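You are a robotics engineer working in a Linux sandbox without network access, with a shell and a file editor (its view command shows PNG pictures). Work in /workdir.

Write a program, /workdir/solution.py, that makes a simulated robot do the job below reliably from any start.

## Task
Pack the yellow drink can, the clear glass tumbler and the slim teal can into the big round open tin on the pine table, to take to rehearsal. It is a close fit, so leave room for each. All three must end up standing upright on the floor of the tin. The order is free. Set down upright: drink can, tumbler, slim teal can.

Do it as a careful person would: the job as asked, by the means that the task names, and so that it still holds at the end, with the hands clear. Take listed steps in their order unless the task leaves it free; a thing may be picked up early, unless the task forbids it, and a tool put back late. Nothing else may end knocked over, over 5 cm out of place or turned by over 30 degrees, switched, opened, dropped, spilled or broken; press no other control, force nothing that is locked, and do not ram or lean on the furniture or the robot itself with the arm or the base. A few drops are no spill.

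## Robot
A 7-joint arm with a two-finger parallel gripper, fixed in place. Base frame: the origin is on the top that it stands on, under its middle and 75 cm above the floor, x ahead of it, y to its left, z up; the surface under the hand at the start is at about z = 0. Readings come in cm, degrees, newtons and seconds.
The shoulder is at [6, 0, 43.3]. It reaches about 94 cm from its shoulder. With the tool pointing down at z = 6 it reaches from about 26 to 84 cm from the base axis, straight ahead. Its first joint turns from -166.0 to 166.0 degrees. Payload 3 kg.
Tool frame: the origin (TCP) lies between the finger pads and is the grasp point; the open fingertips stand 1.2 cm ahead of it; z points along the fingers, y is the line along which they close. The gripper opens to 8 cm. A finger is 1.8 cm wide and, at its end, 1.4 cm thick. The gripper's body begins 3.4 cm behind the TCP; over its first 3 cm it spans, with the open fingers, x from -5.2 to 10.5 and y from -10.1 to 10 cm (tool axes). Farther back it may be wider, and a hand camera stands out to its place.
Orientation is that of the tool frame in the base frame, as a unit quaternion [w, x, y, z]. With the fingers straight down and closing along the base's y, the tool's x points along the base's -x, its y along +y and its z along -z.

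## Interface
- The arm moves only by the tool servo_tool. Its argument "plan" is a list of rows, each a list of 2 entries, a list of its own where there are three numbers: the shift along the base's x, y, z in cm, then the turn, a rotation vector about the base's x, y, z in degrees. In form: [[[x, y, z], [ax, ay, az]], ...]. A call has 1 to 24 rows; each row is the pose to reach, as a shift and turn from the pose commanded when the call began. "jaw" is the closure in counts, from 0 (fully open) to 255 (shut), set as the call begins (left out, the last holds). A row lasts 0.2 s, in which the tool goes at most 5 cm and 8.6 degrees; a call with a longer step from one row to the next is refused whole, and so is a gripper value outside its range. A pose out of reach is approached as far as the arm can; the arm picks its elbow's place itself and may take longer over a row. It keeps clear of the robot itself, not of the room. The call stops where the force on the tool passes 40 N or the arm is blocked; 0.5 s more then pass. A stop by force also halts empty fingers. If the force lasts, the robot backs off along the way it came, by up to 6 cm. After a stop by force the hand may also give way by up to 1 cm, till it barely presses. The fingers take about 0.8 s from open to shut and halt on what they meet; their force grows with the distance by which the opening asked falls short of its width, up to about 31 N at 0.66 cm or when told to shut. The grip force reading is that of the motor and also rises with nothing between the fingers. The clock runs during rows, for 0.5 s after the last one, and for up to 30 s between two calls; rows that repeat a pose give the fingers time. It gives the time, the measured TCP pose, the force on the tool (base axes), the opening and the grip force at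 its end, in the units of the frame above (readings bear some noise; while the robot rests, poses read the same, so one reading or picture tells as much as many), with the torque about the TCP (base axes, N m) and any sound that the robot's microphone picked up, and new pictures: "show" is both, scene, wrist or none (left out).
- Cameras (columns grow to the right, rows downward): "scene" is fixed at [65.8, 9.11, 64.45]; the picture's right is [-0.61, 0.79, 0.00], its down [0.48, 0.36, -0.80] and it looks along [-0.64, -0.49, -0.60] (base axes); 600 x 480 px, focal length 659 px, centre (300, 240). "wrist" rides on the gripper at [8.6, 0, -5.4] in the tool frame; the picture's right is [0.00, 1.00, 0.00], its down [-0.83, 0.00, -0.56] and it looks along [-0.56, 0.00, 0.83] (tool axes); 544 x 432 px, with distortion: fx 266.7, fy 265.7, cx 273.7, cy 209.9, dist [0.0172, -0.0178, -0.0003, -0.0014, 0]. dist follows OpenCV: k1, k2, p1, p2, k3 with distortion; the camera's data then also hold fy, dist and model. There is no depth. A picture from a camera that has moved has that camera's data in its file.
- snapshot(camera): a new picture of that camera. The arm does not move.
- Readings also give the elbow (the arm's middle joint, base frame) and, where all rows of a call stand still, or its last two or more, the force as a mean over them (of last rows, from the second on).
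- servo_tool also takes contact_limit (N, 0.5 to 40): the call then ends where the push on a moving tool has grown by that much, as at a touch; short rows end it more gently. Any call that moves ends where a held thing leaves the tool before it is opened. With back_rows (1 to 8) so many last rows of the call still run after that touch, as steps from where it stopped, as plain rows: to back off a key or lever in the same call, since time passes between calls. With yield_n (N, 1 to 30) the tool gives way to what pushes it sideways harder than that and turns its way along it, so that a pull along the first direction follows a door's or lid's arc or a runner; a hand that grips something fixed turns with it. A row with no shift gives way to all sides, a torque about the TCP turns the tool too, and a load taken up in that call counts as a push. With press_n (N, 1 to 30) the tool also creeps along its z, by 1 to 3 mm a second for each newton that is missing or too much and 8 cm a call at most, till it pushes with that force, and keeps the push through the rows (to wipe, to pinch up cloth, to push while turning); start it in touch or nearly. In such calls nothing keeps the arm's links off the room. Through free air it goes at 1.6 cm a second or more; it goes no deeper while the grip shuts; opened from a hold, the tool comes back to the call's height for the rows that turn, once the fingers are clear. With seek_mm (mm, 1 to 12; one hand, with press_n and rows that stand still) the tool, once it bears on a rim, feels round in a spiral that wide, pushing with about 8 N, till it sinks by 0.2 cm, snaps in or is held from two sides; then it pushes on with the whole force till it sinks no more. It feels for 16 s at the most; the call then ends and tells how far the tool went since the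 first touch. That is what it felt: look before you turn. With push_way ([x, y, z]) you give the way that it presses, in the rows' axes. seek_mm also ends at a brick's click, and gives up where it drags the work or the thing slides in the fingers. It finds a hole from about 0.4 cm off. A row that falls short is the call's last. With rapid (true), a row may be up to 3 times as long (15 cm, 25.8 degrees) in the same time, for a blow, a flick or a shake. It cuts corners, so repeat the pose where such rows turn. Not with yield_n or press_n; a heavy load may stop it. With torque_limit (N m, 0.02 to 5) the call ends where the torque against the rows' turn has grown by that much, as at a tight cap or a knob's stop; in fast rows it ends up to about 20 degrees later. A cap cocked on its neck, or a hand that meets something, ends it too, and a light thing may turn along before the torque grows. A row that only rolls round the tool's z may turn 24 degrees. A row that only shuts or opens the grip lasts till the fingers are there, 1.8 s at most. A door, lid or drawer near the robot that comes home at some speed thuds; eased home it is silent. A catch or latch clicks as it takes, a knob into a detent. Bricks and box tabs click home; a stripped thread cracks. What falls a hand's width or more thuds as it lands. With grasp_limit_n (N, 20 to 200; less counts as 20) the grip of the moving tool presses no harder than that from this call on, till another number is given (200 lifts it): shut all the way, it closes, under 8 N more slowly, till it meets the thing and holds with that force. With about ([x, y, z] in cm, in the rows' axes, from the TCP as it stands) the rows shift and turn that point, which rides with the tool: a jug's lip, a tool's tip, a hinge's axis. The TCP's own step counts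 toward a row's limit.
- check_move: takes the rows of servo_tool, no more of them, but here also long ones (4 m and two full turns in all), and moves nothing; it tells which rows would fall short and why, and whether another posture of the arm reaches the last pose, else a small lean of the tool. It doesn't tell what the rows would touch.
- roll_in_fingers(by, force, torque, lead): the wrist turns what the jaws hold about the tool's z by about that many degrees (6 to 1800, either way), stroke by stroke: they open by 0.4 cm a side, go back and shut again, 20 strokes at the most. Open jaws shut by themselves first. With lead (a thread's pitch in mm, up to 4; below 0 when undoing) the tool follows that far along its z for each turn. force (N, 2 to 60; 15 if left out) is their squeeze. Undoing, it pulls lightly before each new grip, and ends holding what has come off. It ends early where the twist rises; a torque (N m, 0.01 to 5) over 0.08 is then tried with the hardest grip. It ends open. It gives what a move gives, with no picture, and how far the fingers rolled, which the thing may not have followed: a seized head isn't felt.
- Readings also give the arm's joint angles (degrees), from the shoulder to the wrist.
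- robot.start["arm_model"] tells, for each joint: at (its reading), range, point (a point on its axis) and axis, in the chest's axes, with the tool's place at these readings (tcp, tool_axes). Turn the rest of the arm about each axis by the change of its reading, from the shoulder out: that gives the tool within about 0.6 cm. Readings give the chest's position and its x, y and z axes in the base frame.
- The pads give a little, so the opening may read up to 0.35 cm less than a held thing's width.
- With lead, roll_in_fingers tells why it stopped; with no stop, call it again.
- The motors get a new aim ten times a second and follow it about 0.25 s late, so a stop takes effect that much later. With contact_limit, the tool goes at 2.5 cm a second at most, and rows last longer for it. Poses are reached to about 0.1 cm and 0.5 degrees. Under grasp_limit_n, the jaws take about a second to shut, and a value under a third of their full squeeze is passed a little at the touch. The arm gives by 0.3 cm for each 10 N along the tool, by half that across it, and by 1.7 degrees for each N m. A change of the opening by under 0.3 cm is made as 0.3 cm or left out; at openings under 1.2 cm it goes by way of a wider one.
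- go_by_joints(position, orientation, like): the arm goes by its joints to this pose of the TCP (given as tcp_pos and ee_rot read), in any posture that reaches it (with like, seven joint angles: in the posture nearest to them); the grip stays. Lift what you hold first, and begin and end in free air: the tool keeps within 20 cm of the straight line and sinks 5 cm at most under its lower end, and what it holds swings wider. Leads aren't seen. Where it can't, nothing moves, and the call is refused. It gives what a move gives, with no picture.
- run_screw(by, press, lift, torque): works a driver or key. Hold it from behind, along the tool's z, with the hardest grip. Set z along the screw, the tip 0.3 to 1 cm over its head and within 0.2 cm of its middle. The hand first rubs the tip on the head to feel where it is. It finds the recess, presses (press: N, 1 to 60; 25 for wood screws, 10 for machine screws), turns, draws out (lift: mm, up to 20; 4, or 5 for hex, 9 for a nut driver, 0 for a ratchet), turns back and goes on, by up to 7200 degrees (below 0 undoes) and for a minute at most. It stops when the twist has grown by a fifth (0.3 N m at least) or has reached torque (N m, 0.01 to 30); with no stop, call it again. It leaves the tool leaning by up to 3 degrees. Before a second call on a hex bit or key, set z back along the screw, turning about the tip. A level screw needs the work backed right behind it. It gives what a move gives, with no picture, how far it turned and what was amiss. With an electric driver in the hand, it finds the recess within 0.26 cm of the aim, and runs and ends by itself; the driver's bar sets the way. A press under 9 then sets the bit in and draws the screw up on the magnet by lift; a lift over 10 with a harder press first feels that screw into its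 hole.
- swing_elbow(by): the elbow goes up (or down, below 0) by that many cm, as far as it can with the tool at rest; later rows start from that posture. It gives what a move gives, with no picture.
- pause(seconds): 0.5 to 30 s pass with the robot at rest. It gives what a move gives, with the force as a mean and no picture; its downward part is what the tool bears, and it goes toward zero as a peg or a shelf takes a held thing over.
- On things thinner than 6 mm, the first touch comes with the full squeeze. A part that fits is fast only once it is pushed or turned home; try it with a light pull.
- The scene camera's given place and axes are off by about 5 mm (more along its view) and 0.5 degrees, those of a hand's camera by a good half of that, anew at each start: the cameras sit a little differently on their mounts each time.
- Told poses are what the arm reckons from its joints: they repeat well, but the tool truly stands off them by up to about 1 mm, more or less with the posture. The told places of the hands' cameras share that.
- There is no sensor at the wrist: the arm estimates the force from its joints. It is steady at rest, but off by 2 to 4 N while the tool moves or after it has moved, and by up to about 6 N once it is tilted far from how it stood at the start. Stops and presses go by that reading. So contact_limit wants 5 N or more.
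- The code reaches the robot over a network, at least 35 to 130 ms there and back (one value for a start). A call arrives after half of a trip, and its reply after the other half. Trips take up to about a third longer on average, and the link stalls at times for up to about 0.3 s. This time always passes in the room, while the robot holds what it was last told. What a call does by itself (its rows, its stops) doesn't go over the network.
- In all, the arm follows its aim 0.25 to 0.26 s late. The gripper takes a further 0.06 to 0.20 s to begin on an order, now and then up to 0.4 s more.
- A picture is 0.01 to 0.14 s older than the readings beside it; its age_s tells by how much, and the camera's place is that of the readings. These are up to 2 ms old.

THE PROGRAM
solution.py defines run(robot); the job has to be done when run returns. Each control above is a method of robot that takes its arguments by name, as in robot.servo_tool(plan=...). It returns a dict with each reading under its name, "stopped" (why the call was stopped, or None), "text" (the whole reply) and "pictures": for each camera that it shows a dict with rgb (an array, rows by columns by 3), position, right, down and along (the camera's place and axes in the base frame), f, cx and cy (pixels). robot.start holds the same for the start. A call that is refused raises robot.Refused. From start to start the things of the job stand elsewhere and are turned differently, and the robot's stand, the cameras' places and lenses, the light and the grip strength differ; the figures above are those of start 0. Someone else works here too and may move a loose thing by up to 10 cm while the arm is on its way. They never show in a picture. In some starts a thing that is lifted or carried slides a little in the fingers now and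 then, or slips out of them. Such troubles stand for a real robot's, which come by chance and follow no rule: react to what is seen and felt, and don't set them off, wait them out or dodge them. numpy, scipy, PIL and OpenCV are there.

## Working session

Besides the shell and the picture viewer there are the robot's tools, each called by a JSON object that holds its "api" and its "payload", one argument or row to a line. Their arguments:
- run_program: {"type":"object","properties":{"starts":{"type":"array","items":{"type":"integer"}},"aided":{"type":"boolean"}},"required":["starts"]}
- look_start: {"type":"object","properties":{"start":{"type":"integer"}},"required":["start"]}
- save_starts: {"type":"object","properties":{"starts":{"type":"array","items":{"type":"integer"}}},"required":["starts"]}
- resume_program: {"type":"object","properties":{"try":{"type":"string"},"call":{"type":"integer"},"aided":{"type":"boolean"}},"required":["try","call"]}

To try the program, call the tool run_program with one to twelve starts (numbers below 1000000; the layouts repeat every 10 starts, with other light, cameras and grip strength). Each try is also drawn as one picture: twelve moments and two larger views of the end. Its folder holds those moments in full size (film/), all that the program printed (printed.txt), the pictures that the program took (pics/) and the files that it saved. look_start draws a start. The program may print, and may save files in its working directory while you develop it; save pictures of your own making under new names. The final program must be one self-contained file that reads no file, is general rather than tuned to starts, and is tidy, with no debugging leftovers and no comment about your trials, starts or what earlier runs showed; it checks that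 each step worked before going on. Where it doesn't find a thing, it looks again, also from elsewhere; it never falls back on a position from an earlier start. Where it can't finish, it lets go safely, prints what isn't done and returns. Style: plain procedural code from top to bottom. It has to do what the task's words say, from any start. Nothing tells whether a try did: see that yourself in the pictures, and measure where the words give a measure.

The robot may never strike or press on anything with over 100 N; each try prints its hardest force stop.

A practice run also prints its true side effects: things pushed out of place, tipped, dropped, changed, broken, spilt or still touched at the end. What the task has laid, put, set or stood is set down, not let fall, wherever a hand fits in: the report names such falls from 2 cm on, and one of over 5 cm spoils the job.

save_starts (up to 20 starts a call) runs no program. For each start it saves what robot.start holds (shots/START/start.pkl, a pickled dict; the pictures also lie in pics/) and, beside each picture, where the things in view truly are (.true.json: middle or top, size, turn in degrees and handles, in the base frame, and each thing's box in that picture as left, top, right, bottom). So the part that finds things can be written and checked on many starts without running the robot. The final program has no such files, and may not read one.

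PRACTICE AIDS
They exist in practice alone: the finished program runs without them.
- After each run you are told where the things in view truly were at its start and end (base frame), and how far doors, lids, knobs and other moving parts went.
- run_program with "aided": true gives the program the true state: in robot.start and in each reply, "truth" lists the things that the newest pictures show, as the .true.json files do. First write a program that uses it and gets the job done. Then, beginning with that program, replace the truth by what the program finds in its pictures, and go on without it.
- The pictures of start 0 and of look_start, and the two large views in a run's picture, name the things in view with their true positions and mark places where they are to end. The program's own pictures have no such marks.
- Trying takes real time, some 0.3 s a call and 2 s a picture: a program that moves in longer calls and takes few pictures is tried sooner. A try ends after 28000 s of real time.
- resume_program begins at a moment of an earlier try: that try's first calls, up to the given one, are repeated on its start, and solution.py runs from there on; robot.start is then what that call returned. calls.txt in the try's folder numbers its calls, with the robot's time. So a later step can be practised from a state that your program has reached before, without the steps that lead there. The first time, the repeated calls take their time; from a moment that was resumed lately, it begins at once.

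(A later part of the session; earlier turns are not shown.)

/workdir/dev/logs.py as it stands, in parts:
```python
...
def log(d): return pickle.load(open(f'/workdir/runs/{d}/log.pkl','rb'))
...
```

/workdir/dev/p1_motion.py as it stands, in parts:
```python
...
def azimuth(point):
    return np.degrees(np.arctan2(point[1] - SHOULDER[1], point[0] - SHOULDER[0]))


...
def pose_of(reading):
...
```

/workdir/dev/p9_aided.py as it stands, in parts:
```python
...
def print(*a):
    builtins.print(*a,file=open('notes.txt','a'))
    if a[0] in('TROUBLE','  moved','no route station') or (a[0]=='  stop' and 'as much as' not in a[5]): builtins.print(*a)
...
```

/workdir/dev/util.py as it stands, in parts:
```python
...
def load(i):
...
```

```bash
cd /workdir/dev && cat p2_table.py p2_see.py p2_fit.py
```

```text
# ---------------------------------------------------------------- seeing

def project(camera, points):
    """Column, row and depth of points in a camera's picture."""
    offset = np.asarray(points, float) - camera["position"]
    depth = offset @ camera["along"]
    x = offset @ camera["right"] / np.maximum(depth, 0.01)
    y = offset @ camera["down"] / np.maximum(depth, 0.01)
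    if camera.get("dist") is not None:
        k1, k2, p1, p2, k3 = camera["dist"]
        r2 = np.minimum(x * x + y * y, 2.2)
        gain = 1 + r2 * (k1 + r2 * (k2 + r2 * k3))
        x, y = (x * gain + 2 * p1 * x * y + p2 * (r2 + 2 * x * x),
                y * gain + 2 * p2 * x * y + p1 * (r2 + 2 * y * y))
    return camera["cx"] + camera["f"] * x, camera["cy"] + camera.get("fy", camera["f"]) * y, depth


def top_view(camera, image, z, xs, ys):
    x, y = np.meshgrid(xs, ys)
    u, v, depth = project(camera, np.stack([x, y, np.full_like(x, z)], -1))
    rows, columns = image.shape[:2]
    seen = (depth > 2) & (u > 2) & (u < columns - 3) & (v > 2) & (v < rows - 3)
    return cv2.remap(image, u.astype(np.float32), v.astype(np.float32), cv2.INTER_LINEAR), seen


def find_table(cameras):
    """The table's direction, from its grain and edges, and where it ends. The wall is at its far side."""
    xs, ys = np.arange(-45, 115, 0.5), np.arange(-105, 105, 0.5)
    wood, grain = np.zeros((len(ys), len(xs)), bool), np.zeros(180)
    for camera in cameras:
        image, seen = top_view(camera, cv2.GaussianBlur(camera["rgb"].astype(np.float32), (0, 0), 1), 0, xs, ys)
        log = np.log(image + 4)
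        warmth = log[..., 0] - log[..., 2]
        hue = (log[..., 0] - log[..., 1]) / np.maximum(warmth, 0.05)
        lit = seen & (image[..., 0] > 45) & (hue > 0.2) & (hue < 0.7)
        if lit.sum() < 2000:
            continue
        mask = ndimage.binary_opening(lit & (warmth > max(0.5, 0.72 * np.percentile(warmth[lit], 90))), iterations=4)
        wood |= mask
        gy, gx = np.gradient(ndimage.gaussian_filter(log[..., 0], 1.3))
        near = ndimage.binary_dilation(mask, iterations=2) & ndimage.binary_erosion(seen, iterations=4)
        grain += np.bincount(np.round(np.degrees(np.arctan2(gy, gx))[near]).astype(int) % 180,
                             np.minimum(np.hypot(gx, gy)[near], 0.02), 180)
    if wood.sum() < 2000:
        return None
    labels, count = ndimage.label(ndimage.binary_dilation(wood, iterations=8))
    rows, columns = np.nonzero(wood & (labels == 1 + np.argmax(ndimage.sum(wood, labels, range(1, count + 1)))))
    points = np.column_stack([xs[columns], ys[rows]]) - SHOULDER[:2]

    def edge_sharpness(angle):
        profile = np.histogram(points @ heading(angle), 1500, (-150, 150))[0].astype(float)
        return np.sum(ndimage.gaussian_filter1d(profile, 4, order=1) ** 2)

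    rough = np.argmax(ndimage.gaussian_filter1d(grain, 2, mode="wrap"))
    out = heading(max(rough + np.arange(-4.1, 4.2, 0.4), key=edge_sharpness))
    if np.percentile(points @ out, [0.3, 99.7]).sum() < 0:
        out = -out
    along = np.array([-out[1], out[0]])
    if np.mean(points @ along) < 0:
        along = -along
    front, wall = np.percentile(points @ out, [0.3, 99.7])
    near, far = np.percentile(points @ along, [0.3, 99.7])
    return {"out": out, "along": along, "wall": wall, "front": front, "near": near, "far": far}


def own_parts(reading, load):
    """The hand's parts that the hand camera sees, each as points in the base frame."""
    half = reading["gripper_width"] / 2
    parts = [box_points((-2.3, 2.3), (-6, 6), (-3.6, -PALM))]
    for side in (1, -1):
        parts.append(box_points((-1, 1), (side * half, side * (half + 1.5)), (-1, 1.3)))
        parts.append(np.vstack([box_points((-1.1, 1.1), (side * half, side * (half + 1.5)), (-1.1, -1)),
                                box_points((-1.2, 1.2), (side * half, side * (half + 2.9)), (-3.6, -2.6))]))
    if load:
        parts.append(load_points(load))
    pose = pose_of(reading)
    return [pose[:3] + part @ axes_of(pose).T for part in parts]


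def make_view(camera, hidden=()):
    """A picture made ready: log brightness, colour maps, and which pixels the hand does not hide."""
    rgb = camera["rgb"].astype(np.float32)
    free = np.full(rgb.shape[:2], 1, np.uint8)
    for part in hidden:
        u, v, _ = project(camera, part)
        cv2.fillConvexPoly(free, cv2.convexHull(np.column_stack([u, v]).astype(np.int32)), 0)
    free = cv2.erode(free, np.ones((13, 13), np.uint8))
    smooth = np.log(cv2.GaussianBlur(rgb, (0, 0), 1.2) + 4)
    red, yellow = smooth[..., 0] - smooth[..., 1], smooth[..., 1] - smooth[..., 2]
    woody = (smooth[..., 0] > 4.1) & (red > 0.15) & (yellow > 0.25) & (np.abs(yellow - red - 0.1) < 0.35)
    if woody.sum() > 3000:
        woody &= red + yellow > 0.75 * np.percentile((red + yellow)[woody], 90)
        red, yellow = red - np.median(red[woody]) + 0.36, yellow - np.median(yellow[woody]) + 0.5
    colours = {CAN: (yellow - red - 0.35) / 0.2 * (yellow > 0.6), SLIM: (-0.12 - red) / 0.2,
               MUG: (0.28 - red) / 0.05 * (red > 0.03) * (yellow > 0.15) * (yellow < 0.5)}
    return {**camera, "free": free, "log": np.log(cv2.GaussianBlur(rgb, (0, 0), 0.7) + 12),
            "colours": {name: np.clip(value, 0, 1).astype(np.float32) for name, value in colours.items()}}


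def sample(view, image, points):
    """The image's values at a grid of points, and where these are in plain sight."""
    u, v, depth = project(view, points)
    u, v = np.where(depth > 2, u, -9).astype(np.float32), v.astype(np.float32)
    return (cv2.remap(image, u, v, cv2.INTER_LINEAR, borderMode=cv2.BORDER_REPLICATE),
            cv2.remap(view["free"], u, v, cv2.INTER_NEAREST))


def rim_map(view, points, step, name, faint):
    """For each point of a plane grid: how well edges trace a circle round it, and how much of that is in sight."""
    log, seen = sample(view, view["log"], points)
    gx, gy = cv2.Sobel(log, cv2.CV_32F, 1, 0, scale=1 / 8), cv2.Sobel(log, cv2.CV_32F, 0, 1, scale=1 / 8)
    c, s, energy = [cv2.GaussianBlur(a.mean(-1), (0, 0), 0.8) for a in (gx * gx - gy * gy, 2 * gx * gy, gx * gx + gy * gy)]
    seen = cv2.erode(seen, np.ones((5, 5), np.uint8))
    weight, slant = np.hypot(c, s) / (energy + faint ** 2) * seen, np.arctan2(s, c)
    reach = int(RIM[name] / step) + 3
    y, x = np.mgrid[-reach:reach + 1, -reach:reach + 1]
    ring, bearing = np.exp(-((np.hypot(x, y) - RIM[name] / step) ** 2)), np.arctan2(y, x)
    ring /= ring.sum()

    def around(image, kernel):
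        return cv2.filter2D(image.astype(np.float32), -1, kernel.astype(np.float32), borderType=cv2.BORDER_CONSTANT)

    score = sum(around(weight * wave(k * slant), ring * wave(2 * k * bearing))
                for k in (1, 2) for wave in (np.cos, np.sin)) / 2
    if name == TIN:
        # The tin's inside mirrors false rims; the true one parts grey metal from warm wood.
        wx, wy = gx[..., 0] - gx[..., 2], gy[..., 0] - gy[..., 2]
        scale = seen / np.sqrt(wx * wx + wy * wy + (1.5 * faint) ** 2)
        score = 0.3 * score + around(wx * scale, ring * np.cos(bearing)) + around(wy * scale, ring * np.sin(bearing))
    return score, around(seen, ring)


def colour_share(views, name, colour, place):
    """How much of the side of a thing standing here has that thing's colour."""
    total, area = 0.0, 1e-6
    for view in views:
        facing = np.degrees(np.arctan2(*(view["position"][:2] - place)[::-1]))
        ring = place + 0.93 * RADIUS[name] * heading(facing + np.linspace(-75, 75, 16)).T
        points = np.array([np.column_stack([ring, np.full(16, z)]) for z in HEIGHT[name] - np.linspace(0.9, 6, 12)])
        values, seen = sample(view, view["colours"][colour], points)
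        total += np.sum(values * seen)
        area += np.sum(seen)
    return total / area


def table_grid(table, z, step):
    along = np.arange(table["near"] - 12, table["far"] + 12, step)
    out = np.arange(table["front"] - 12, table["wall"] + 12, step)
    xy = SHOULDER[:2] + along[None, :, None] * table["along"] + out[:, None, None] * table["out"]
    return np.dstack([xy, np.full(xy.shape[:2], z)])


def candidates(views, table, name):
    """Places on the table where the views agree on this thing's rim, with their scores."""
    step = 0.2
    points = table_grid(table, HEIGHT[name] - 0.1, step)
    total, sight = 0.0, 0.0
    for view in views:
        score, seen = rim_map(view, points, step, name, 0.05)
        total = total + cv2.dilate(score, np.ones((5, 5), np.uint8))
        sight = sight + seen
    score = ndimage.gaussian_filter(total / (sight + 0.7), 1)
    edge = int(12 / step)
    score[:edge], score[-edge:], score[:, :edge], score[:, -edge:] = 0, 0, 0, 0
    peaks = np.argwhere((score == ndimage.maximum_filter(score, 15)) & (score > 0.05))
    peaks = sorted(map(tuple, peaks), key=lambda k: -score[k])[:12]
    return [(float(score[k]), points[k][:2]) for k in peaks]


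def fit_rim(view, name, place, z, search):
    """The middle of the rim near this place, with its score and the share of it in sight."""
    step = max(0.05, 0.9 * np.linalg.norm(view["position"] - [*place, z]) / view["f"])
    reach = int((RIM[name] + search) / step) + 6
    y, x = np.mgrid[-reach:reach + 1, -reach:reach + 1] * step
    score, seen = rim_map(view, np.dstack([place[0] + x, place[1] + y, np.full(x.shape, z - 0.1)]), step, name, 0.09)
    peak = np.unravel_index(np.argmax(np.where(np.hypot(x, y) <= search, score, -1)), x.shape)
    weight = np.maximum(score - 0.9 * score[peak], 0) * (np.hypot(x - x[peak], y - y[peak]) < 3.5 * step) + 1e-12
    middle = place + np.array([np.sum(weight * x), np.sum(weight * y)]) / np.sum(weight)
    return middle, float(score[peak] / max(seen[peak], 0.3)), float(seen[peak])


def remounted(camera, mount):
    """The camera, shifted and turned in its own axes by the six numbers of the mount."""
    axes = np.column_stack([camera["right"], camera["down"], camera["along"]])
    right, down, along = (axes @ Rotation.from_rotvec(mount[3:], degrees=True).as_matrix()).T
    return {**camera, "position": camera["position"] + axes @ mount[:3], "right": right, "down": down, "along": along}


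def calibrate(views, places):
    """How the hand camera truly sits, and where the things stand, such that all views agree."""
    names = list(places)
    sightings = []
    for view in views:
        for k, name in enumerate(names):
            middle, score, seen = fit_rim(view, name, places[name], HEIGHT[name], 1.2)
            if seen > 0.7 and score > 0.2:
                sightings.append((view, k, np.array(project(view, [*middle, HEIGHT[name]])[:2])))

    def misfit(x):
        errors = [x[:3] / 0.25, x[3:6] / 0.3, (x[6:] - np.ravel(list(places.values()))) / 2]
        for view, k, pixel in sightings:
            point = [*x[6 + 2 * k:8 + 2 * k], HEIGHT[names[k]]]
            error = (np.array(project(remounted(view, x[:6]), point)[:2]) - pixel) / 0.7
            errors.append(error / (1 + error @ error / 4) ** 0.25)
        return np.concatenate(errors)

    x = least_squares(misfit, np.r_[np.zeros(6), np.ravel(list(places.values()))]).x
    return x[:6], dict(zip(names, x[6:].reshape(-1, 2)))
```

```bash
cd /workdir/dev && cat p3_plan.py p9_aided.py; cat logs.py base.py util.py
```

```text
# ---------------------------------------------------------------- choosing grips and places

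def yaws_at(point, step=10):
    return azimuth(point) + np.arange(YAW_RANGE[0], YAW_RANGE[1] + 1, step)


def shortfall(gap, wanted):
    return np.maximum(wanted - gap, 0) / wanted


def grip_pose(name, place, base, yaw, lean, side):
    """Where the tool goes to take a can by its body, or the tumbler by its wall on one side."""
    tip = np.radians(abs(lean))
    rim = RADIUS[name] if name == GLASS else RIM[name] + 0.1
    depth = min(1.6 if name == GLASS else 2.4, (PALM - 0.45 - rim * np.sin(tip)) / np.cos(tip))
    spot = place + heading(yaw + 90) * side * (RIM[GLASS] - 0.1)
    return np.array([*spot, base + HEIGHT[name] - depth, yaw, lean, side * GLASS_TAPER])


def load_from(name, pose, top, axis):
    """Where a thing with this top and axis sits in the tool frame."""
    axes = axes_of(pose)
    return {"name": name, "top": axes.T @ (top - pose[:3]), "axis": axes.T @ axis}


def grip_options(world, name):
    """Ways to take a standing thing, the best first, as (yaw, lean, side)."""
    place = world["places"][name]
    base = height_of(world, name) - HEIGHT[name]
    sides, leans = ((1, -1), (0, 10, 20, 30)) if name == GLASS else ((0,), (0, 10, 20, 28, 35, 41, 46))
    options = [(yaw, lean, side) for yaw in yaws_at(place) for lean in leans for side in sides]
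    poses = np.array([grip_pose(name, place, base, *option) for option in options])
    usable = in_range(poses) & in_range(raised(poses, 6))
    options, poses = np.array(options)[usable], poses[usable]
    if not len(poses):
        return []
    gap = clearance(world, poses, hand_points(OPENING[name]), but=[name])
    wrist = wrist_distance(raised(poses, 14))
    cost = (poses[:, 4] / (10 if name == GLASS else 25) + 6 * shortfall(gap, 2.5) ** 2
            + 3 * shortfall(wrist - 18, 8) + shortfall(72 - wrist_distance(poses), 4)
            + np.abs(poses[:, 3] - azimuth(place) - 20) / 250)
    return [tuple(options[k]) for k in np.argsort(cost) if gap[k] > 0.4]


def upright_pose(load, spot, base, yaw):
    """The tool pose that holds the load upright with its foot at this spot and height."""
    axis = load["axis"]
    pose = np.array([0, 0, 0, yaw, np.degrees(np.arcsin(axis[0])), np.degrees(np.arctan2(-axis[1], -axis[2]))])
    pose[:3] = np.array([*spot, base + HEIGHT[load["name"]]]) - axes_of(pose) @ load["top"]
    return pose


def arrangements(world):
    """Spots in the tin for all things not yet packed, with the least gap that each choice leaves."""
    middle = world["places"][TIN]
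    todo = [name for name in ORDER if name not in world["packed"]]
    fixed = {name: world["places"][name] - middle for name in world["packed"]}

    def gaps(flat):
        spots = {**fixed, **dict(zip(todo, flat.reshape(-1, 2)))}
        found = [TIN_INSIDE - RADIUS[name] - np.linalg.norm(spots[name]) for name in todo]
        found += [np.linalg.norm(spots[a] - spots[b]) - RADIUS[a] - RADIUS[b]
                  for a in ORDER for b in ORDER if a < b and (a in todo or b in todo)]
        return np.array(found)

    found = []
    for angle in range(0, 360, 20 if not fixed else 60):
        for sense in (1, -1):
            guess = np.ravel([4.5 * heading(angle + sense * 120 * k) for k in range(len(todo))])
            flat = least_squares(lambda f: np.r_[np.exp(-3 * gaps(f)), 0.002 * (f - guess)], guess).x
            if all(np.abs(flat - other).max() > 0.3 for _, other in found):
                found.append((gaps(flat).min(), flat))
    best = max(gap for gap, _ in found)
    return [(gap, dict(zip(todo, middle + flat.reshape(-1, 2)))) for gap, flat in found if gap > best - 0.2]


def set_down_options(world, load, spot, base):
    """Costs and poses for standing the load at the spot, for every usable yaw."""
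    name = load["name"]
    poses = np.array([upright_pose(load, spot, base, yaw) for yaw in yaws_at(spot, 15)])
    gap = clearance(world, poses, hand_points(RELEASE[name]), but=[name])
    wrist = wrist_distance(raised(poses, 13))
    cost = (6 * shortfall(gap, 2.0) ** 2 + 4 * shortfall(wrist - 20, 7)
            + np.abs(poses[:, 3] - azimuth(spot) - 20) / 250)
    usable = (gap > 0.3) & in_range(poses) & in_range(raised(poses, 13), 1.0)
    return [(cost[k], poses[k]) for k in np.argsort(cost) if usable[k]]


def likely_load(world, name):
    options = grip_options(world, name)
    option = options[0] if options else (0, 0, 0)
    place = world["places"][name]
    return load_from(name, grip_pose(name, place, 0, *option), np.array([*place, HEIGHT[name]]), UP)


def packing_options(world, load):
    """Spots and yaws for the load in the tin that leave room for the rest, the best first."""
    later = [likely_load(world, name) for name in ORDER
             if name in world["places"] and name not in world["packed"] and name != load["name"]]
    options = []
    for gap, spots in arrangements(world):
        future = {**world, "places": dict(world["places"]), "packed": list(world["packed"])}
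        ways = set_down_options(future, load, spots[load["name"]], TIN_FLOOR)
        cost, last = -5 * gap, load["name"]
        for other in later:
            future["places"][last] = spots[last]
            future["packed"].append(last)
            last = other["name"]
            cost += min([3.0] + [way[0] for way in set_down_options(future, other, spots[last], TIN_FLOOR)])
        options += [(cost + own, spots[load["name"]], pose[3]) for own, pose in ways[:4]]
    return [option[1:] for option in sorted(options, key=lambda option: option[0])]


import pickle
OPENING = {GLASS: 4.0, CAN: 8.0, SLIM: 8.0}
RELEASE = {GLASS: 2.4, CAN: 8.0, SLIM: 7.0}
LOG=[]
import builtins
def print(*a):
    builtins.print(*a,file=open('notes.txt','a'))
    if a[0] in('TROUBLE','  moved','no route station') or (a[0]=='  stop' and 'as much as' not in a[5]): builtins.print(*a)
NAMES={'tin of toffees':TIN,'tumbler':GLASS,'drink can':CAN,'slim can':SLIM,'mug':MUG}
def note(world):
    r=world['reading']
    if r['stopped']: print('  stop',r['time'],r['tcp_pos'],r['force'],r['gripper_width'],r['stopped'][:110],r.get('sound',''))
def look(world,tag,both=False):
    o=world['robot'].servo_tool(plan=[[[0,0,0],[0,0,0]]],show='both' if both else 'wrist')
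    world['reading']=o
    LOG.append((tag,o))
    T={}
    for t in o['truth']:
        if t['name']=='cookie tin': world['places'][TIN]=np.array(t['top'][:2])
        if t['name'] in NAMES:
            n=NAMES[t['name']]; T[n]=t
            if world['load'] and world['load']['name']==n: continue
            p=np.array(t['centre'][:2])
            if n in world['places'] and np.linalg.norm(p-world['places'][n])>.5: print('  moved',n,world['places'][n],p,tag,o['time'],o['tcp_pos'])
            world['places'][n]=p
    return T
def station(world,s,back,z,yaw,lean):
    t=world['table']; p=SHOULDER[:2]+t['along']*s+t['out']*(t['wall']-back)
    return np.array([*p,z,azimuth(SHOULDER[:2]+t['along'])+yaw,lean,0])
def job(world):
    cams=list(world['reading']['pictures'].values())
    LOG.append(('start',world['reading']))
    world['table']=find_table(cams)
    for k,st in enumerate([(32,28,34,0,35),(50,26,34,80,30),(62,26,32,0,15),(48,26,34,-80,30)]):
        r=find_route(world,station(world,*st))
        if r is None: print('no route station',k); continue
        travel(world,r); look(world,'survey%d'%k,True); cams+=list(world['reading']['pictures'].values())
    world['table']=find_table(cams)
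    for name in ORDER:
      for attempt in range(3):
        set_opening(world,OPENING[name])
        for n,opt in enumerate(grip_options(world,name)[:15]):
            place=world['places'][name]
            g=grip_pose(name,place,0,*opt)
            r=find_route(world,raised(g,6),[g,into_range(raised(g,15))])
            if r: break
        else: raise Trouble('no grip')
        print(name,'grip',n,np.round(g,1),'rel',round(opt[0]-azimuth(place)),len(r))
        travel(world,r); look(world,'hover '+name,True)
        if np.linalg.norm(place-world['places'][name])>1: continue
        g=grip_pose(name,world['places'][name],0,*opt)
        follow(world,[g],1.5,contact_limit=8)
        wd=set_opening(world,0)
        look(world,'grip '+name)
        load=world['load']=load_from(name,here(world),np.array([*world['places'].pop(name),HEIGHT[name]]),UP)
        top=aloft(world,here(world),carried_points(world))
        if np.linalg.norm(g[:2]-SHOULDER[:2])<24: top[:2]+=heading(azimuth(g))*1.5
        st=follow(world,[top],2)
        T=look(world,'lift '+name); print('  w',wd,world['reading']['grasp_force'],T.get(name),np.round(here(world),1))
        if st: return
        for n,(spot,yaw) in enumerate(packing_options(world,load)[:15]):
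            p=upright_pose(load,spot,TIN_FLOOR,yaw)
            r=find_route(world,aloft(world,p,carried_points(world)),[p])
            if r: break
        else: raise Trouble('no place')
        print('  place',n,np.round(p,1),'rel',round(yaw-azimuth(spot)),len(r),np.round(spot,1))
        tin=world['places'][TIN]
        st=follow(world,r,2.5); T=look(world,'over '+name); print('  over',T.get(name),np.round(here(world),1))
        if st: look(world,'lost',True); return
        p[:2]+=world['places'][TIN]-tin; spot=spot+world['places'][TIN]-tin
        follow(world,[np.r_[p[:2],here(world)[2:]]])
        follow(world,[raised(p,1.2)],2,contact_limit=8); look(world,'low '+name)
        follow(world,[raised(p,-.8)],.25,contact_limit=5); print('  dz',round(here(world)[2]-p[2],2))
        set_opening(world,RELEASE[name]); world['load']=None; world['places'][name]=spot; world['packed'].append(name)
        follow(world,[into_range(raised(here(world),14))],2.5); T=look(world,'after '+name); print('  after',T.get(name))
        break
def run(robot):
    world={'robot':robot,'reading':robot.start,'places':{},'packed':[],'load':None}
    try: job(world)
    except Trouble as e: print('TROUBLE',e)
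    pickle.dump(LOG,open('log.pkl','wb'))
    pass
import pickle,glob,cv2,numpy as np
NAMES={'tin of toffees':'tin','tumbler':'tumbler','drink can':'drink can','slim can':'slim can','mug':'mug'}
def truth(o):
    T={}
    for t in o['truth']:
        if t['name']=='cookie tin': T.setdefault('tin',dict(t,centre=t['top'],tilt=0))
        if t['name'] in NAMES: T[NAMES[t['name']]]=t
    return T
def log(d): return pickle.load(open(f'/workdir/runs/{d}/log.pkl','rb'))
def sheet(ims,cols,path='/tmp/a.png',scale=1,gamma=.8):
    ims=[cv2.resize(i,None,fx=scale,fy=scale,interpolation=cv2.INTER_AREA) if scale!=1 else i for i in ims]
    h=max(i.shape[0] for i in ims); w=max(i.shape[1] for i in ims)
    ims=[np.pad(i,((0,h-i.shape[0]),(0,w-i.shape[1]),(0,0))) for i in ims]
    while len(ims)%cols: ims.append(ims[0]*0)
    m=np.vstack([np.hstack(ims[k:k+cols]) for k in range(0,len(ims),cols)])
    cv2.imwrite(path,(255*(m[...,::-1]/255.)**gamma).astype('u1'))
for f in ('p0_head','p1_motion','p2_table','p2_see','p2_fit'): exec(compile(open(f'/workdir/dev/{f}.py').read(),f,'exec'))
from logs import *
import os
RUNS=[d for d in sorted(os.listdir('/workdir/runs')) if os.path.exists(f'/workdir/runs/{d}/log.pkl') and d>'007']
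import pickle,json,cv2,numpy as np
def load(i):
    s=pickle.load(open(f'/workdir/shots/{i}/start.pkl','rb'))
    t={}
    for c in ('scene','wrist'):
        for th in json.load(open(f'/workdir/shots/{i}/pics/000_{c}.true.json'))['things']:
            t[th['name']]=th
    if 'tin of toffees' not in t and 'cookie tin' in t:
        t['tin of toffees']={'centre':t['cookie tin']['top']}
    return s,t
def project(cam,P):
    d=np.asarray(P,float)-cam['position']
    z=d@np.asarray(cam['along']); zz=np.maximum(z,1e-3)
    x=d@np.asarray(cam['right'])/zz; y=d@np.asarray(cam['down'])/zz
    if cam.get('dist') is not None:
        k1,k2,p1,p2,k3=cam['dist']
        r2=np.minimum(x*x+y*y,2.2); g=1+r2*(k1+r2*(k2+r2*k3))
        x,y=x*g+2*p1*x*y+p2*(r2+2*x*x), y*g+p1*(r2+2*y*y)+2*p2*x*y
    return cam['cx']+cam['f']*x, cam['cy']+cam.get('fy',cam['f'])*y, z
def backproject(cam,u,v,z):
    d=np.asarray(cam['along'])+np.asarray(cam['right'])*(u-cam['cx'])/cam['f']+np.asarray(cam['down'])*(v-cam['cy'])/cam.get('fy',cam['f'])
    return cam['position']+d*(z-cam['position'][2])/d[2]
def rect(cam,z,x0=-40,x1=110,y0=-100,y1=100,res=0.4):
    X,Y=np.meshgrid(np.arange(x0,x1,res),np.arange(y1,y0,-res))
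    u,v,d=project(cam,np.stack([X,Y,X*0+z],-1))
    u[d<1]=-9
    return cv2.remap(cam['rgb'],u.astype('f4'),v.astype('f4'),cv2.INTER_LINEAR)
```

```bash
cd /workdir/dev && cat t1.py t4.py; ls ../runs; python3 -c "
import pickle
s=pickle.load(open('/workdir/shots/11/start.pkl','rb'))
for k,v in s.items():
    if k!='pictures': print(k,v)
"
```

```text
exec(open('base.py').read())
for d in RUNS:
    L=[o for t,o in log(d) if t.startswith('survey')]
    T={}
    for o in L: T.update(truth(o))
    views=[make_view(o['pictures']['wrist'],own_parts(o,None)) for o in L]+[make_view(L[-1]['pictures']['scene'])]
    table=find_table(views)
    line=[]
    for name in (TIN,GLASS,CAN,SLIM):
        C=candidates(views,table,name)
        col={TIN:None,GLASS:MUG,CAN:CAN,SLIM:SLIM}[name]
        def lab(p):
            n=min(T,key=lambda n:np.linalg.norm(p-T[n]['centre'][:2])-RADIUS[n]); e=np.linalg.norm(p-T[n]['centre'][:2])
            return n[:3]+('%.1f'%e) if e<RADIUS[n]+3 else '?'
        line.append(name[:3].upper()+' '+' '.join('%s:%.2f'%(lab(p),s)+('/%.2f'%colour_share(views,name,col,p) if col else '') for s,p in C[:2 if name==TIN else 3]))
    print(d[9:],' | '.join(line))
exec(open('base.py').read())
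import collections,sys
exec(sys.argv[1] if len(sys.argv)>1 else '')
def load_from(name, pose, top, axis):
    axes = axes_of(pose)
    return {"name": name, "top": axes.T @ (top - pose[:3]), "axis": axes.T @ axis}
E=collections.defaultdict(list)
for d in RUNS:
    LL=log(d); S=[]
    L=[o for t,o in LL if t.startswith('survey')]
    T={}
    for o in L: T.update(truth(o))
    views=[make_view(o['pictures']['wrist'],own_parts(o,None)) for o in L]
    mount,P=calibrate(views,{n:np.array(T[n]['centre'][:2])+.2 for n in (TIN,GLASS,CAN,SLIM)})
    for tag,o in LL:
        kind,_,name=tag.partition(' '); kind=kind.rstrip('0123')
        if kind not in('hover','over','after','low','survey'): continue
        T=truth(o); load=None
        if kind in('over','low'):
            if name not in T or o['gripper_width']<.1: continue
            c=T[name]['centre']; load=load_from(name,pose_of(o),np.array([c[0],c[1],c[2]+HEIGHT[name]/2]),UP)
        v=make_view(o['pictures']['wrist'],own_parts(o,load))
        for n in ([TIN,*ORDER] if kind=='survey' else [name] if kind=='hover' else [TIN]+list(ORDER[:ORDER.index(name)+(kind=='after')])):
            if n not in T: continue
            c=np.array(T[n]['centre'][:2]); z=HEIGHT[n]+(0 if n==TIN or kind in('hover','survey') else .4)
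            m,s,seen=fit_rim(v,n,c+.3,z,1.5)
            if seen>(.7 if kind=='survey' else .4): S.append((kind,n,v,c,z,np.array(project(v,[*m,z])[:2]),s,seen,m))
    def hit(v,px,z,c):
        return least_squares(lambda p:np.array(project(v,[*p,z])[:2])-px,c).x
    f=lambda x:np.concatenate([x[:3]/.25,x[3:]/.3]+[(np.array(project(remounted(v,x),[*c,z])[:2])-px)*np.linalg.norm(v['position']-[*c,z])/266/.1 for k,n,v,c,z,px,*_ in S])
    om=least_squares(f,np.zeros(6),loss='soft_l1').x
    print(d[9:],mount.round(2),om.round(2),[round(float(np.linalg.norm(P[n]-truth(L[0]).get(n,{'centre':[*P[n]]})['centre'][:2])),2) for n in P])
    for k,n,v,c,z,px,s,seen,m in S:
        e=hit(remounted(v,om),px,z,c)-c; a=c-v['position'][:2]; a/=np.linalg.norm(a)
        E[k,n].append((np.linalg.norm(m-c),np.linalg.norm(hit(remounted(v,mount),px,z,c)-c),np.linalg.norm(e),s,seen,e@a))
for k,a in sorted(E.items()):
    a=np.array(a); print(k,len(a),'raw %.2f/%.2f cal %.2f/%.2f oracle %.2f/%.2f'%tuple(f(a[:,i]) for i in range(3) for f in (np.median,np.max)),'bias %.2f score min %.2f med %.2f'%(np.median(a[:,5]),a[:,3].min(),np.median(a[:,3])), a[a[:,2]>.35][:,2:5].round(2).tolist())
002_start6
002_start9
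003_start0
004_start3
007_start6
007_start9
008_start0
008_start1
008_start11
008_start13
008_start2
008_start20
008_start25
008_start3
008_start4
008_start5
008_start7
008_start8
009_start7
stopped None
text time: 0.0
tcp_pos: [33.22, -4.82, 30.62]
ee_rot: [0.0, 0.0, 1.0, 0.0]
force: [0.0, 0.0, 0.0]
wrist_torque: [0.0, 0.0, 0.0]
gripper_width: 8.0
grasp_force: 0.0
joint angles: [-51.0, -54.7, 51.5, 172.0, 47.5, 60.0, -43.8]
elbow: [-3.31, 21.79, 65.69]
chest position: [0.01, -0.0, 43.3]
chest axes: [[1.0, 0.0, 0.0], [0.0, 1.0, 0.0], [0.0, 0.0, 1.0]]
time 0.0
tcp_pos [33.22, -4.82, 30.62]
ee_rot [0.0, 0.0, 1.0, 0.0]
force [0.0, 0.0, 0.0]
wrist_torque [0.0, 0.0, 0.0]
gripper_width 8.0
grasp_force 0.0
joint angles [-51.0, -54.7, 51.5, 172.0, 47.5, 60.0, -43.8]
elbow [-3.31, 21.79, 65.69]
chest position [0.01, -0.0, 43.3]
chest axes [[1.0, 0.0, 0.0], [0.0, 1.0, 0.0], [0.0, 0.0, 1.0]]
arm_model {'at': [-51.05, -54.74, 51.46, 171.98, 47.52, 59.97, -43.78], 'range': [[-164.0, 164.0], [-99.0, 99.0], [-164.0, 164.0], [6.0, 174.0], [-164.0, 164.0], [-33.0, 179.0], [-209.0, 119.0]], 'point': [[6.0, 0.0, 0.0], [6.0, 0.0, 0.0], [-10.22, 20.07, 18.24], [-3.34, 21.82, 22.44], [26.88, 1.27, 8.04], [26.88, 1.27, 8.04], [33.22, -4.82, -2.67]], 'axis': [[0.0, 0.0, 1.0], [0.7777, 0.6287, 0.0], [-0.5133, 0.635, 0.5772], [0.2007, 0.7428, -0.6387], [0.6247, -0.5993, -0.5006], [0.6921, 0.7218, -0.0003], [-0.0004, -0.0001, -1.0]], 'slides': [False, False, False, False, False, False, False], 'tcp': [33.22, -4.82, -12.67], 'tool_axes': [[-1.0, 0.0004, 0.0004], [0.0004, 1.0, -0.0001], [-0.0004, -0.0001, -1.0]]}
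```

View /workdir/start0/pics/000_scene.png

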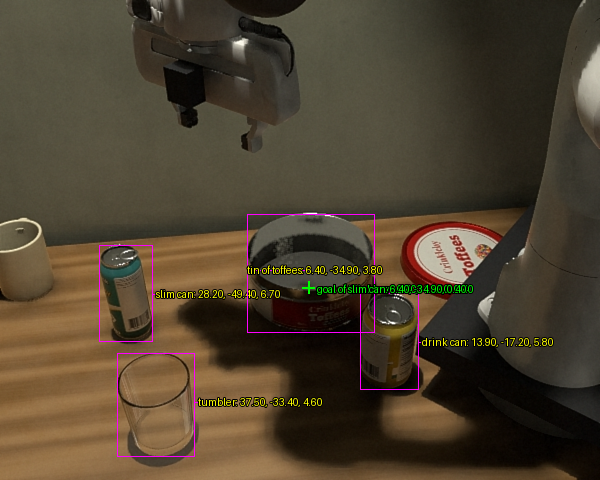

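```bash
cd /workdir/runs && head -c 2500 008_start13/calls.txt; echo; cat 008_start13/notes.txt; cd ../dev; python3 -c "
exec(open('base.py').read())
np.set_printoptions(suppress=True,linewidth=200)
for d in ('008_start13','008_start0','008_start3','007_start9'):
    print(d)
    for t,o in log(d): 
        p=pose_of(o); print('%-16s'%t,p.round(0),'az %.0f r %.0f'%(azimuth(p),np.linalg.norm(p[:2]-[6,0])),np.round(o['joint angles']))
"; python3 - <<E
import pickle,numpy as np
for i in range(60):
    s=pickle.load(open(f'/workdir/shots/{i}/start.pkl','rb'))
    if abs(s['joint angles'][2])>8 or i<10: print(i,s['tcp_pos'],s['joint angles'])
E
```

```text
1 0.1 s check_move
2 3.3 s servo_tool
3 4.1 s servo_tool
4 4.2 s check_move
5 7.6 s servo_tool
6 8.4 s servo_tool
7 8.5 s check_move
8 12.1 s servo_tool
9 12.9 s servo_tool
10 13.1 s check_move
11 16.6 s servo_tool
12 17.4 s servo_tool
13 18.8 s servo_tool
14 18.9 s check_move
15 23.5 s servo_tool
16 24.3 s servo_tool
17 27.3 s servo_tool
18 28.5 s servo_tool
19 29.3 s servo_tool
20 31.9 s servo_tool
21 32.7 s servo_tool
22 33.5 s check_move
23 37.7 s servo_tool
24 38.5 s servo_tool
25 39.7 s servo_tool
26 46.1 s servo_tool
27 46.9 s servo_tool
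28 49.2 s servo_tool
29 50.2 s servo_tool
30 52.4 s servo_tool
31 53.2 s servo_tool
32 54.6 s servo_tool
33 54.7 s check_move
34 59.5 s servo_tool
35 60.3 s servo_tool
36 63.4 s servo_tool
37 65.1 s servo_tool
38 65.9 s servo_tool
39 68.5 s servo_tool
40 69.3 s servo_tool
41 69.6 s check_move
42 72.8 s servo_tool
43 77.5 s servo_tool
44 78.2 s servo_tool
45 79.5 s servo_tool
46 85.7 s servo_tool
47 86.5 s servo_tool
48 87.8 s servo_tool
49 88.8 s servo_tool
50 91.0 s servo_tool
51 91.8 s servo_tool
52 92.6 s servo_tool
53 92.7 s check_move
54 96.1 s servo_tool
55 99.3 s servo_tool
56 100.1 s servo_tool
57 103.2 s servo_tool
58 104.9 s servo_tool
59 105.7 s servo_tool
60 108.3 s servo_tool
61 109.1 s servo_tool
62 109.3 s check_move
63 111.9 s servo_tool
64 112.7 s servo_tool
65 113.9 s servo_tool
66 119.6 s servo_tool
67 120.4 s servo_tool
68 122.4 s servo_tool
69 123.4 s servo_tool
70 125.6 s servo_tool
71 126.4 s servo_tool

tumbler grip 0 [34.5 18.5  7.6 58.9  0.  -3.5] rel 20 3
  w 0.48 30.2 {'name': 'tumbler', 'centre': [31.4, 20.3, 20.5], 'size': [8.0, 7.8, 9.2], 'yaw': 44.0, 'tilt': 0, 'foot_top_z': [15.9, 25.1]} [34.5 18.4 23.4 59.  -0.1 -3.4]
  place 0 [ 56.9   8.6   8.  -59.1  -0.2  -3.6] rel -70 3 [60.  10.4]
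  over {'name': 'tumbler', 'centre': [60.0, 10.6, 20.6], 'size': [8.0, 7.8, 9.2], 'yaw': -74.0, 'tilt': 1, 'foot_top_z': [15.9, 25.2]} [ 56.8   8.6  23.5 -59.   -0.1  -3.9]
  stop 49.2 [56.89, 8.6, 7.98] [-1.5, -1.5, -1.1] 0.48 stopped in row 9: the force on the tool changed by as much as was asked; the commanded pose now lies on the ro 
  dz 0.0
  after {'name': 'tumbler', 'centre': [60.1, 10.5, 5.0], 'size': [8.0, 7.8, 9.2], 'yaw': -74.0, 'tilt': 0, 'foot_top_z': [0.4, 9.6]}
drink can grip 0 [22.1  8.1 10.2 26.7 46.   0. ] rel 0 4
  w 6.55 29.6 {'name': 'drink can', 'centre': [23.4, 8.7, 21.6], 'size': [6.6, 6.6, 11.5], 'yaw': 31.0, 'tilt': 0, 'foot_top_z': [15.9, 27.4]} [23.4  8.7 26.  27.3 45.9 -0.4]
  place 0 [ 52.    9.2  10.6 196.3  45.8  -0.5] rel 185 3 [52.   9.2]
  over {'name': 'drink can', 'centre': [52.0, 9.1, 21.7], 'size': [6.6, 6.6, 11.5], 'yaw': -160.0, 'tilt': 0, 'foot_top_z': [15.9, 27.4]} [ 52.    9.1  26.1 196.3  45.7  -0.3]
  stop 85.7 [51.93, 9.16, 13.7] [0.9, -1.0, 0.7] 6.55 stopped in row 9: the arm was blocked (forearm on something outside); the commanded pose is now the measured o 
  stop 87.8 [52.02, 8.99, 13.57] [1.9, -1.8, 1.2] 6.55 stopped in row 4: the arm was blocked (forearm on something outside); the commanded pose is now the measured o 
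  dz 3.0
  moved drink can [51.97788466  9.18326441] [52.   8.3] after drink can 91.8 [52.05, 8.99, 27.46]
  after {'name': 'drink can', 'centre': [52.0, 8.3, 6.2], 'size': [6.6, 6.6, 11.5], 'yaw': -160.0, 'tilt': 0, 'foot_top_z': [0.4, 11.9]}
slim can grip 0 [39.5 27.6 11.  59.5  0.   0. ] rel 20 3
  w 5.26 30.2 {'name': 'slim can', 'centre': [39.5, 27.5, 21.1], 'size': [5.3, 5.3, 13.4], 'yaw': 47.0, 'tilt': 0, 'foot_top_z': [14.4, 27.8]} [39.5 27.5 25.4 59.5 -0.2  0.1]
  place 0 [ 5.390e+01  1.530e+01  1.140e+01  1.128e+02 -2.000e-01  1.000e-01] rel 95 3 [53.9 15.4]
  over {'name': 'slim can', 'centre': [53.9, 15.3, 21.1], 'size': [5.3, 5.3, 13.4], 'yaw': 100.0, 'tilt': 0, 'foot_top_z': [14.4, 27.8]} [ 5.400e+01  1.540e+01  2.540e+01  1.126e+02  1.000e-01 -1.000e-01]
  stop 122.4 [54.02, 15.24, 12.61] [-0.5, 2.2, -0.5] 5.26 stopped in row 3: the arm was blocked (forearm on something outside); the commanded pose is now the measured o 
  dz 1.21
  after {'name': 'slim can', 'centre': [54.1, 15.2, 7.1], 'size': [5.3, 5.3, 13.4], 'yaw': 100.0, 'tilt': 0, 'foot_top_z': [0.4, 13.8]}
008_start13
start            [36. 38. 31.  0.  0. -0.] az 51 r 48 [ 50.  -0.   0. 139.  -0.  41.  51.]
survey0          [35. 16. 34. 45. 35.  0.] az 29 r 33 [ 41.  -8.  -9. 140.  -8.  82.  -8.]
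survey1          [ 50.  27.  34. 125.  30.   0.] az 32 r 51 [ 44.   3.  -4. 130. -37.  55. -61.]
survey2          [58. 36. 32. 45. 15. -0.] az 34 r 63 [ 43.  30.  -9.  92.   2.  74. -12.]
survey3          [ 48.  26.  34. -35.  30.   0.] az 32 r 49 [ 39.   6. -16. 124.  28.  69.  43.]
hover tumbler    [34. 18. 14. 59.  0. -3.] az 33 r 34 [ 41.  13.  -3. 162.  30.   7. -50.]
grip tumbler     [34. 19.  8. 59. -0. -4.] az 33 r 34 [ 26.  28.  12. 157.  36.  -4. -58.]
lift tumbler     [34. 18. 23. 59. -0. -3.] az 33 r 34 [ 45. -11. -14. 166.   1.  26. -28.]
over tumbler     [ 57.   9.  23. -59.  -0.  -4.] az 10 r 52 [ 33.  14. -23. 137.  14.  28.  58.]
low tumbler      [ 57.   9.   9. -59.  -0.  -4.] az 10 r 52 [ 24.  35. -10. 131.  32.  12.  44.]
after tumbler    [ 57.   9.  22. -59.  -0.  -3.] az 10 r 52 [ 35.  16. -24. 136.  17.  27.  56.]
hover drink can  [22.  8. 16. 26. 46.  0.] az 27 r 18 [ 32.   8.  -5. 163.   1.  55.  -0.]
grip drink can   [22.  8. 10. 27. 46. -1.] az 27 r 18 [ 35.  22.  -6. 160.   4.  44.  -4.]
lift drink can   [23.  9. 26. 27. 46. -0.] az 27 r 19 [ 34. -11.  -7. 161.  -1.  76.   1.]
over drink can   [ 52.   9.  26. 196.  46.  -0.] az 11 r 47 [  96.  -41. -100.  148. -143.   24.  -78.]
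low drink can    [ 52.   9.  14. 197.  46.  -1.] az 11 r 47 [ 111.  -58. -121.  144. -163.   36.  -74.]
after drink can  [ 52.   9.  27. 198.  46.  -2.] az 11 r 47 [  94.  -38.  -96.  149. -142.   22.  -77.]
hover slim can   [40. 28. 17. 59. -0.  0.] az 39 r 43 [ 144.  -40. -114.  143.  -68.   40.   26.]
grip slim can    [39. 28. 11. 59. -0.  0.] az 39 r 43 [ 151.  -49. -124.  139.  -81.   40.   33.]
lift slim can    [39. 28. 25. 59. -0.  0.] az 39 r 43 [126. -40. -92. 146. -57.  50.  20.]
over slim can    [ 54.  15.  25. 113.   0.  -0.] az 18 r 50 [118. -53. -98. 131. -65.  62. -53.]
low slim can     [ 54.  15.  13. 113.  -0.   0.] az 18 r 50 [ 129.  -61. -117.  128.  -79.   52.  -47.]
after slim can   [ 54.  15.  27. 113.   0.   0.] az 18 r 50 [117. -47. -98. 132. -58.  58. -56.]
008_start0
start            [ 21. -36.  33.   0.   0.  -0.] az -68 r 39 [-67. -17.  -1. 155.  -0.  42. -67.]
survey0          [ 20. -31.  34. -45.  35.  -0.] az -66 r 34 [-72.  -7.  11. 139.  -8.  82. -13.]
survey1          [ 31. -46.  34.  35.  30.   0.] az -61 r 52 [-66.   4.  12. 130. -39.  55. -63.]
survey2          [ 39. -54.  32. -45.  15.   0.] az -58 r 64 [-65.  31.  10.  90.  -8.  75.  -8.]
survey3          [  30.  -44.   34. -125.   30.    0.] az -62 r 50 [-72.   8.   2. 122.  26.  70.  42.]
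hover tumbler    [ 39. -30.  14. -27.   0.   4.] az -42 r 45 [-54.  22.   8. 145. -27.  14.   7.]
hover tumbler    [ 40. -24.  14. -20.  -0.   3.] az -35 r 42 [-50.  20.  10. 149. -33.  12.  11.]
grip tumbler     [ 41. -24.   8. -20.  -0.   4.] az -35 r 42 [-40.  31.  -1. 144. -40.   4.  19.]
lift tumbler     [ 41. -24.  24. -20.   0.   3.] az -35 r 42 [-56.   1.  22. 153.  -8.  26.  -8.]
over tumbler     [   5.  -36.   24. -135.   -0.    4.] az -91 r 36 [-92.  -8.   2. 162.  -5.  28.  50.]
low tumbler      [   6.  -36.    9. -135.   -0.    4.] az -91 r 36 [-89.  24.  -5. 156. -19.   2.  61.]
after tumbler    [   6.  -36.   22. -135.   -0.    4.] az -91 r 36 [-94.  -5.   3. 162.  -6.  25.  50.]
hover drink can  [ 14. -17.  16. -76.  41.  -0.] az -65 r 19 [-75.   6.   6. 165.   5.  50.   2.]
grip drink can   [ 14. -17.  10. -75.  41.   0.] az -65 r 19 [-80.  21.   9. 161.   0.  39.   5.]
lift drink can   [ 15. -19.  26. -75.  41.   0.] az -65 r 20 [-81. -14.  13. 163.   7.  72.   1.]
over drink can   [ 11. -35.  26.  -2.  41.   0.] az -82 r 35 [-78.  -3.  12. 153. -43.  59. -33.]
low drink can    [ 11. -35.  12.  -2.  41.   0.] az -82 r 35 [-80.  24.  10. 146. -62.  49. -11.]
after drink can  [ 11. -35.  24.  -2.  41.  -0.] az -82 r 35 [-79.  -0.  12. 153. -45.  57. -30.]
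hover slim can   [ 28. -49.  17. -46.  -0.   0.] az -66 r 54 [-81.  26.  14. 128. -13.  27. -11.]
grip slim can    [ 28. -49.  11. -46.  -0.  -0.] az -66 r 54 [-78.  34.  10. 126. -16.  21.  -9.]
lift slim can    [ 28. -49.  25. -46.  -0.  -0.] az -66 r 54 [-84.  15.  18. 129.  -7.  37. -15.]
over slim can    [   6.  -40.   25. -100.    0.    0.] az -90 r 40 [-92.  -5.   3. 156.   1.  30.  10.]
low slim can     [   6.  -40.   13. -100.   -0.   -0.] az -90 r 40 [-94.  20.   3. 153.  -6.   7.  15.]
after slim can   [   6.  -40.   25. -100.   -0.   -0.] az -90 r 40 [-95.  -5.   6. 156.   2.  29.   9.]
008_start3
start            [42. -3. 31.  0.  0. -0.] az -5 r 37 [ -5. -21.   0. 160.   0.  41.  -5.]
survey0          [35. 16. 34. 43. 35.  0.] az 30 r 33 [ 14.  -9.  19. 141.  -4.  82. -10.]
survey1          [ 49.  27.  34. 123.  30.  -0.] az 32 r 51 [ 18.   4.  23. 130. -38.  58. -58.]
survey2          [58. 35. 32. 43. 15.  0.] az 34 r 63 [ 21.  30.  17.  92. -10.  74.  -2.]
survey3          [ 48.  26.  34. -37.  30.   0.] az 32 r 49 [ 13.   5.  10. 126.  27.  67.  46.]
hover tumbler    [34. 18. 14. 59.  0. -3.] az 33 r 34 [ 19.  13.  12. 164.   2.   5. -30.]
grip tumbler     [34. 19.  8. 59. -0. -3.] az 33 r 34 [ 24.  28.   7. 159.   0.  -5. -29.]
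lift tumbler     [34. 18. 23. 59. -0. -3.] az 33 r 34 [ 13. -11.  22. 166.  16.  27. -39.]
over tumbler     [ 57.  10.  23. -57.  -0.  -4.] az 11 r 52 [  2.  13.   8. 136.  -1.  28.  68.]
low tumbler      [ 57.  10.   9. -58.  -0.  -3.] az 11 r 52 [  6.  35.   4. 132.  -4.  11.  71.]
after tumbler    [ 57.  10.  22. -58.  -0.  -3.] az 11 r 52 [  5.  15.   6. 136.  -1.  26.  69.]
hover drink can  [22.  8. 16. 27. 46. -0.] az 27 r 18 [  1.   9.  24. 163.  -5.  55.   4.]
grip drink can   [22.  8. 10. 27. 46. -0.] az 27 r 18 [  1.  24.  20. 159. -15.  46.  11.]
lift drink can   [23.  9. 26. 27. 46.  0.] az 27 r 19 [  1. -13.  27. 161.   5.  76.  -5.]
over drink can   [ 53.   8.  26. 180.  46.   0.] az 10 r 47 [ -10.    4.   17.  144. -154.   14.  -21.]
low drink can    [ 53.   8.  12. 180.  46.   0.] az 10 r 48 [ -12.   28.   19.  140. -162.   35.  -17.]
after drink can  [ 53.   8.  25. 180.  46.  -0.] az 10 r 47 [ -12.    6.   20.  144. -154.   17.  -21.]
hover slim can   [39. 28. 17. 59.  0. -0.] az 40 r 43 [  7.  16.  28. 148. -23.  19.  -3.]
grip slim can    [39. 28. 11. 60.  0. -0.] az 40 r 43 [ 17.  27.  16. 145. -35.  12.   6.]
lift slim can    [39. 28. 25. 60.  0. -0.] az 39 r 43 [  0.  -1.  39. 150.   1.  31. -21.]
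over slim can    [ 53.  15.  25. -52.   0.  -0.] az 18 r 49 [ -5.   8.  22. 138.  -5.  34.  74.]
low slim can     [ 53.  15.  13. -52.   0.  -0.] az 18 r 49 [  0.  28.  14. 136. -21.  18.  85.]
after slim can   [ 53.  15.  25. -53.  -0.   0.] az 18 r 49 [ -5.   9.  23. 138.  -6.  34.  75.]
007_start9
start            [15.  0. 50. -1. 39.  0.] az 2 r 9 [  0. -61.   0. 155.   1. 125.   1.]
survey0          [ 19. -32.  34. -45.  35.   0.] az -67 r 35 [-22.  -8. -39. 139. -14.  82.  -8.]
survey1          [ 31. -46.  34.  35.  30.  -0.] az -62 r 52 [-18.   5. -35. 130. -36.  53. -66.]
survey2          [ 40. -54.  32. -44.  15.   0.] az -58 r 64 [-29.  36. -36.  89.  16.  76. -24.]
survey3          [  30.  -45.   34. -125.   30.    0.] az -62 r 50 [-24.  13. -48. 120.  34.  75.  35.]
hover tumbler    [ 34. -29.  14. -31.  -0.   4.] az -46 r 40 [-19.  19. -20. 154.  21.   8. -28.]
hover tumbler    [ 44. -29.  14. -51.  -0.   4.] az -37 r 48 [ -7.  27. -24. 139.  23.  19.  -1.]
grip tumbler     [ 44. -29.   8. -51.   0.   3.] az -37 r 48 [-15.  36. -16. 134.  29.  13.  -5.]
lift tumbler     [ 44. -29.  24. -51.   0.   3.] az -37 r 48 [  2.  11. -37. 141.   7.  32.  10.]
over tumbler     [ 12. -39.  24. -67.  -0.   4.] az -82 r 39 [-20.  -8. -66. 158. -25.  27.   5.]
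low tumbler      [ 11. -39.   9. -67.   0.   3.] az -82 r 39 [-56.  28. -13. 150.  48.   4. -50.]
after tumbler    [ 11. -39.  22. -67.   0.   3.] az -82 r 39 [ -9.  -3. -75. 158. -16.  22.  -2.]
hover drink can  [  5. -16.  16. -92.  46.   0.] az -92 r 17 [-21.  17. -63. 165.  20.  57. -16.]
grip drink can   [  5. -16.  10. -92.  46.  -0.] az -92 r 16 [-36.  33. -41. 160.  38.  52. -28.]
lift drink can   [  5. -18.  26. -92.  46.  -0.] az -92 r 18 [-34. -27. -65. 163. -19.  80.  20.]
over drink can   [ 15. -36.  26.  34.  46.  -0.] az -76 r 37 [ -6. -10. -55. 158. -74.  58. -35.]
low drink can    [ 15. -36.  12.  35.  46.  -1.] az -76 r 37 [-10.  35. -48. 150. -72.  22. -17.]
after drink can  [ 15. -36.  25.  35.  46.  -0.] az -76 r 37 [ -2.  -6. -60. 158. -75.  54. -33.]
hover slim can   [ 41. -41.  17. -29.  -0.   0.] az -49 r 54 [-18.  29. -29. 128.  28.  29. -39.]
grip slim can    [ 41. -41.  11. -29.  -0.  -0.] az -49 r 54 [-24.  37. -22. 124.  34.  24. -44.]
lift slim can    [ 41. -41.  25. -29.  -0.  -0.] az -49 r 54 [-14.  18. -35. 129.  17.  38. -32.]
over slim can    [ 15. -43.  25. -57.  -0.  -0.] az -78 r 44 [-24.   1. -54. 149.   1.  31. -21.]
low slim can     [ 15. -43.  13. -58.  -0.  -0.] az -78 r 44 [-42.  27. -28. 143.  46.  18. -54.]
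after slim can   [ 15. -43.  25. -58.   0.  -1.] az -78 r 44 [-21.   1. -57. 148.   3.  31. -22.]
0 [21.02, -36.35, 32.52] [-66.9, -17.3, -0.6, 154.7, -0.3, 42.5, -67.4]
1 [44.73, 28.33, 23.12] [35.7, 9.0, 0.5, 141.6, -0.2, 29.3, 36.4]
2 [37.77, 25.83, 23.47] [38.2, -0.8, 0.9, 154.6, 0.1, 26.2, 39.0]
3 [42.35, -3.38, 31.39] [-5.4, -21.1, 0.1, 160.2, 0.0, 40.9, -5.4]
4 [42.41, -1.39, 29.54] [-2.0, -18.3, -0.2, 161.2, -0.1, 37.2, -2.1]
5 [6.58, 46.66, 29.85] [85.6, -1.9, 3.7, 142.8, 0.3, 39.0, 89.0]
6 [21.58, 41.84, 30.96] [67.3, -6.3, 2.3, 146.0, 0.4, 40.3, 69.2]
7 [35.98, 37.22, 28.69] [51.0, 1.3, 0.1, 140.9, 0.0, 37.8, 51.1]
8 [50.79, 23.58, 26.25] [27.4, 8.3, 0.3, 136.1, -0.1, 35.6, 27.8]
9 [15.14, 0.24, 49.74] [0.2, -60.6, 0.0, 154.9, 0.6, 125.0, 1.4]
11 [33.22, -4.82, 30.62] [-51.0, -54.7, 51.5, 172.0, 47.5, 60.0, -43.8]
40 [46.0, -15.39, 31.88] [19.3, -13.5, -41.2, 148.6, -13.2, 42.5, -11.3]
55 [11.57, 46.84, 32.98] [74.5, -4.6, 8.7, 140.4, 1.0, 44.3, 82.4]
58 [33.04, -6.15, 31.16] [-52.4, -54.2, 49.1, 171.8, 45.2, 59.7, -45.2]
```

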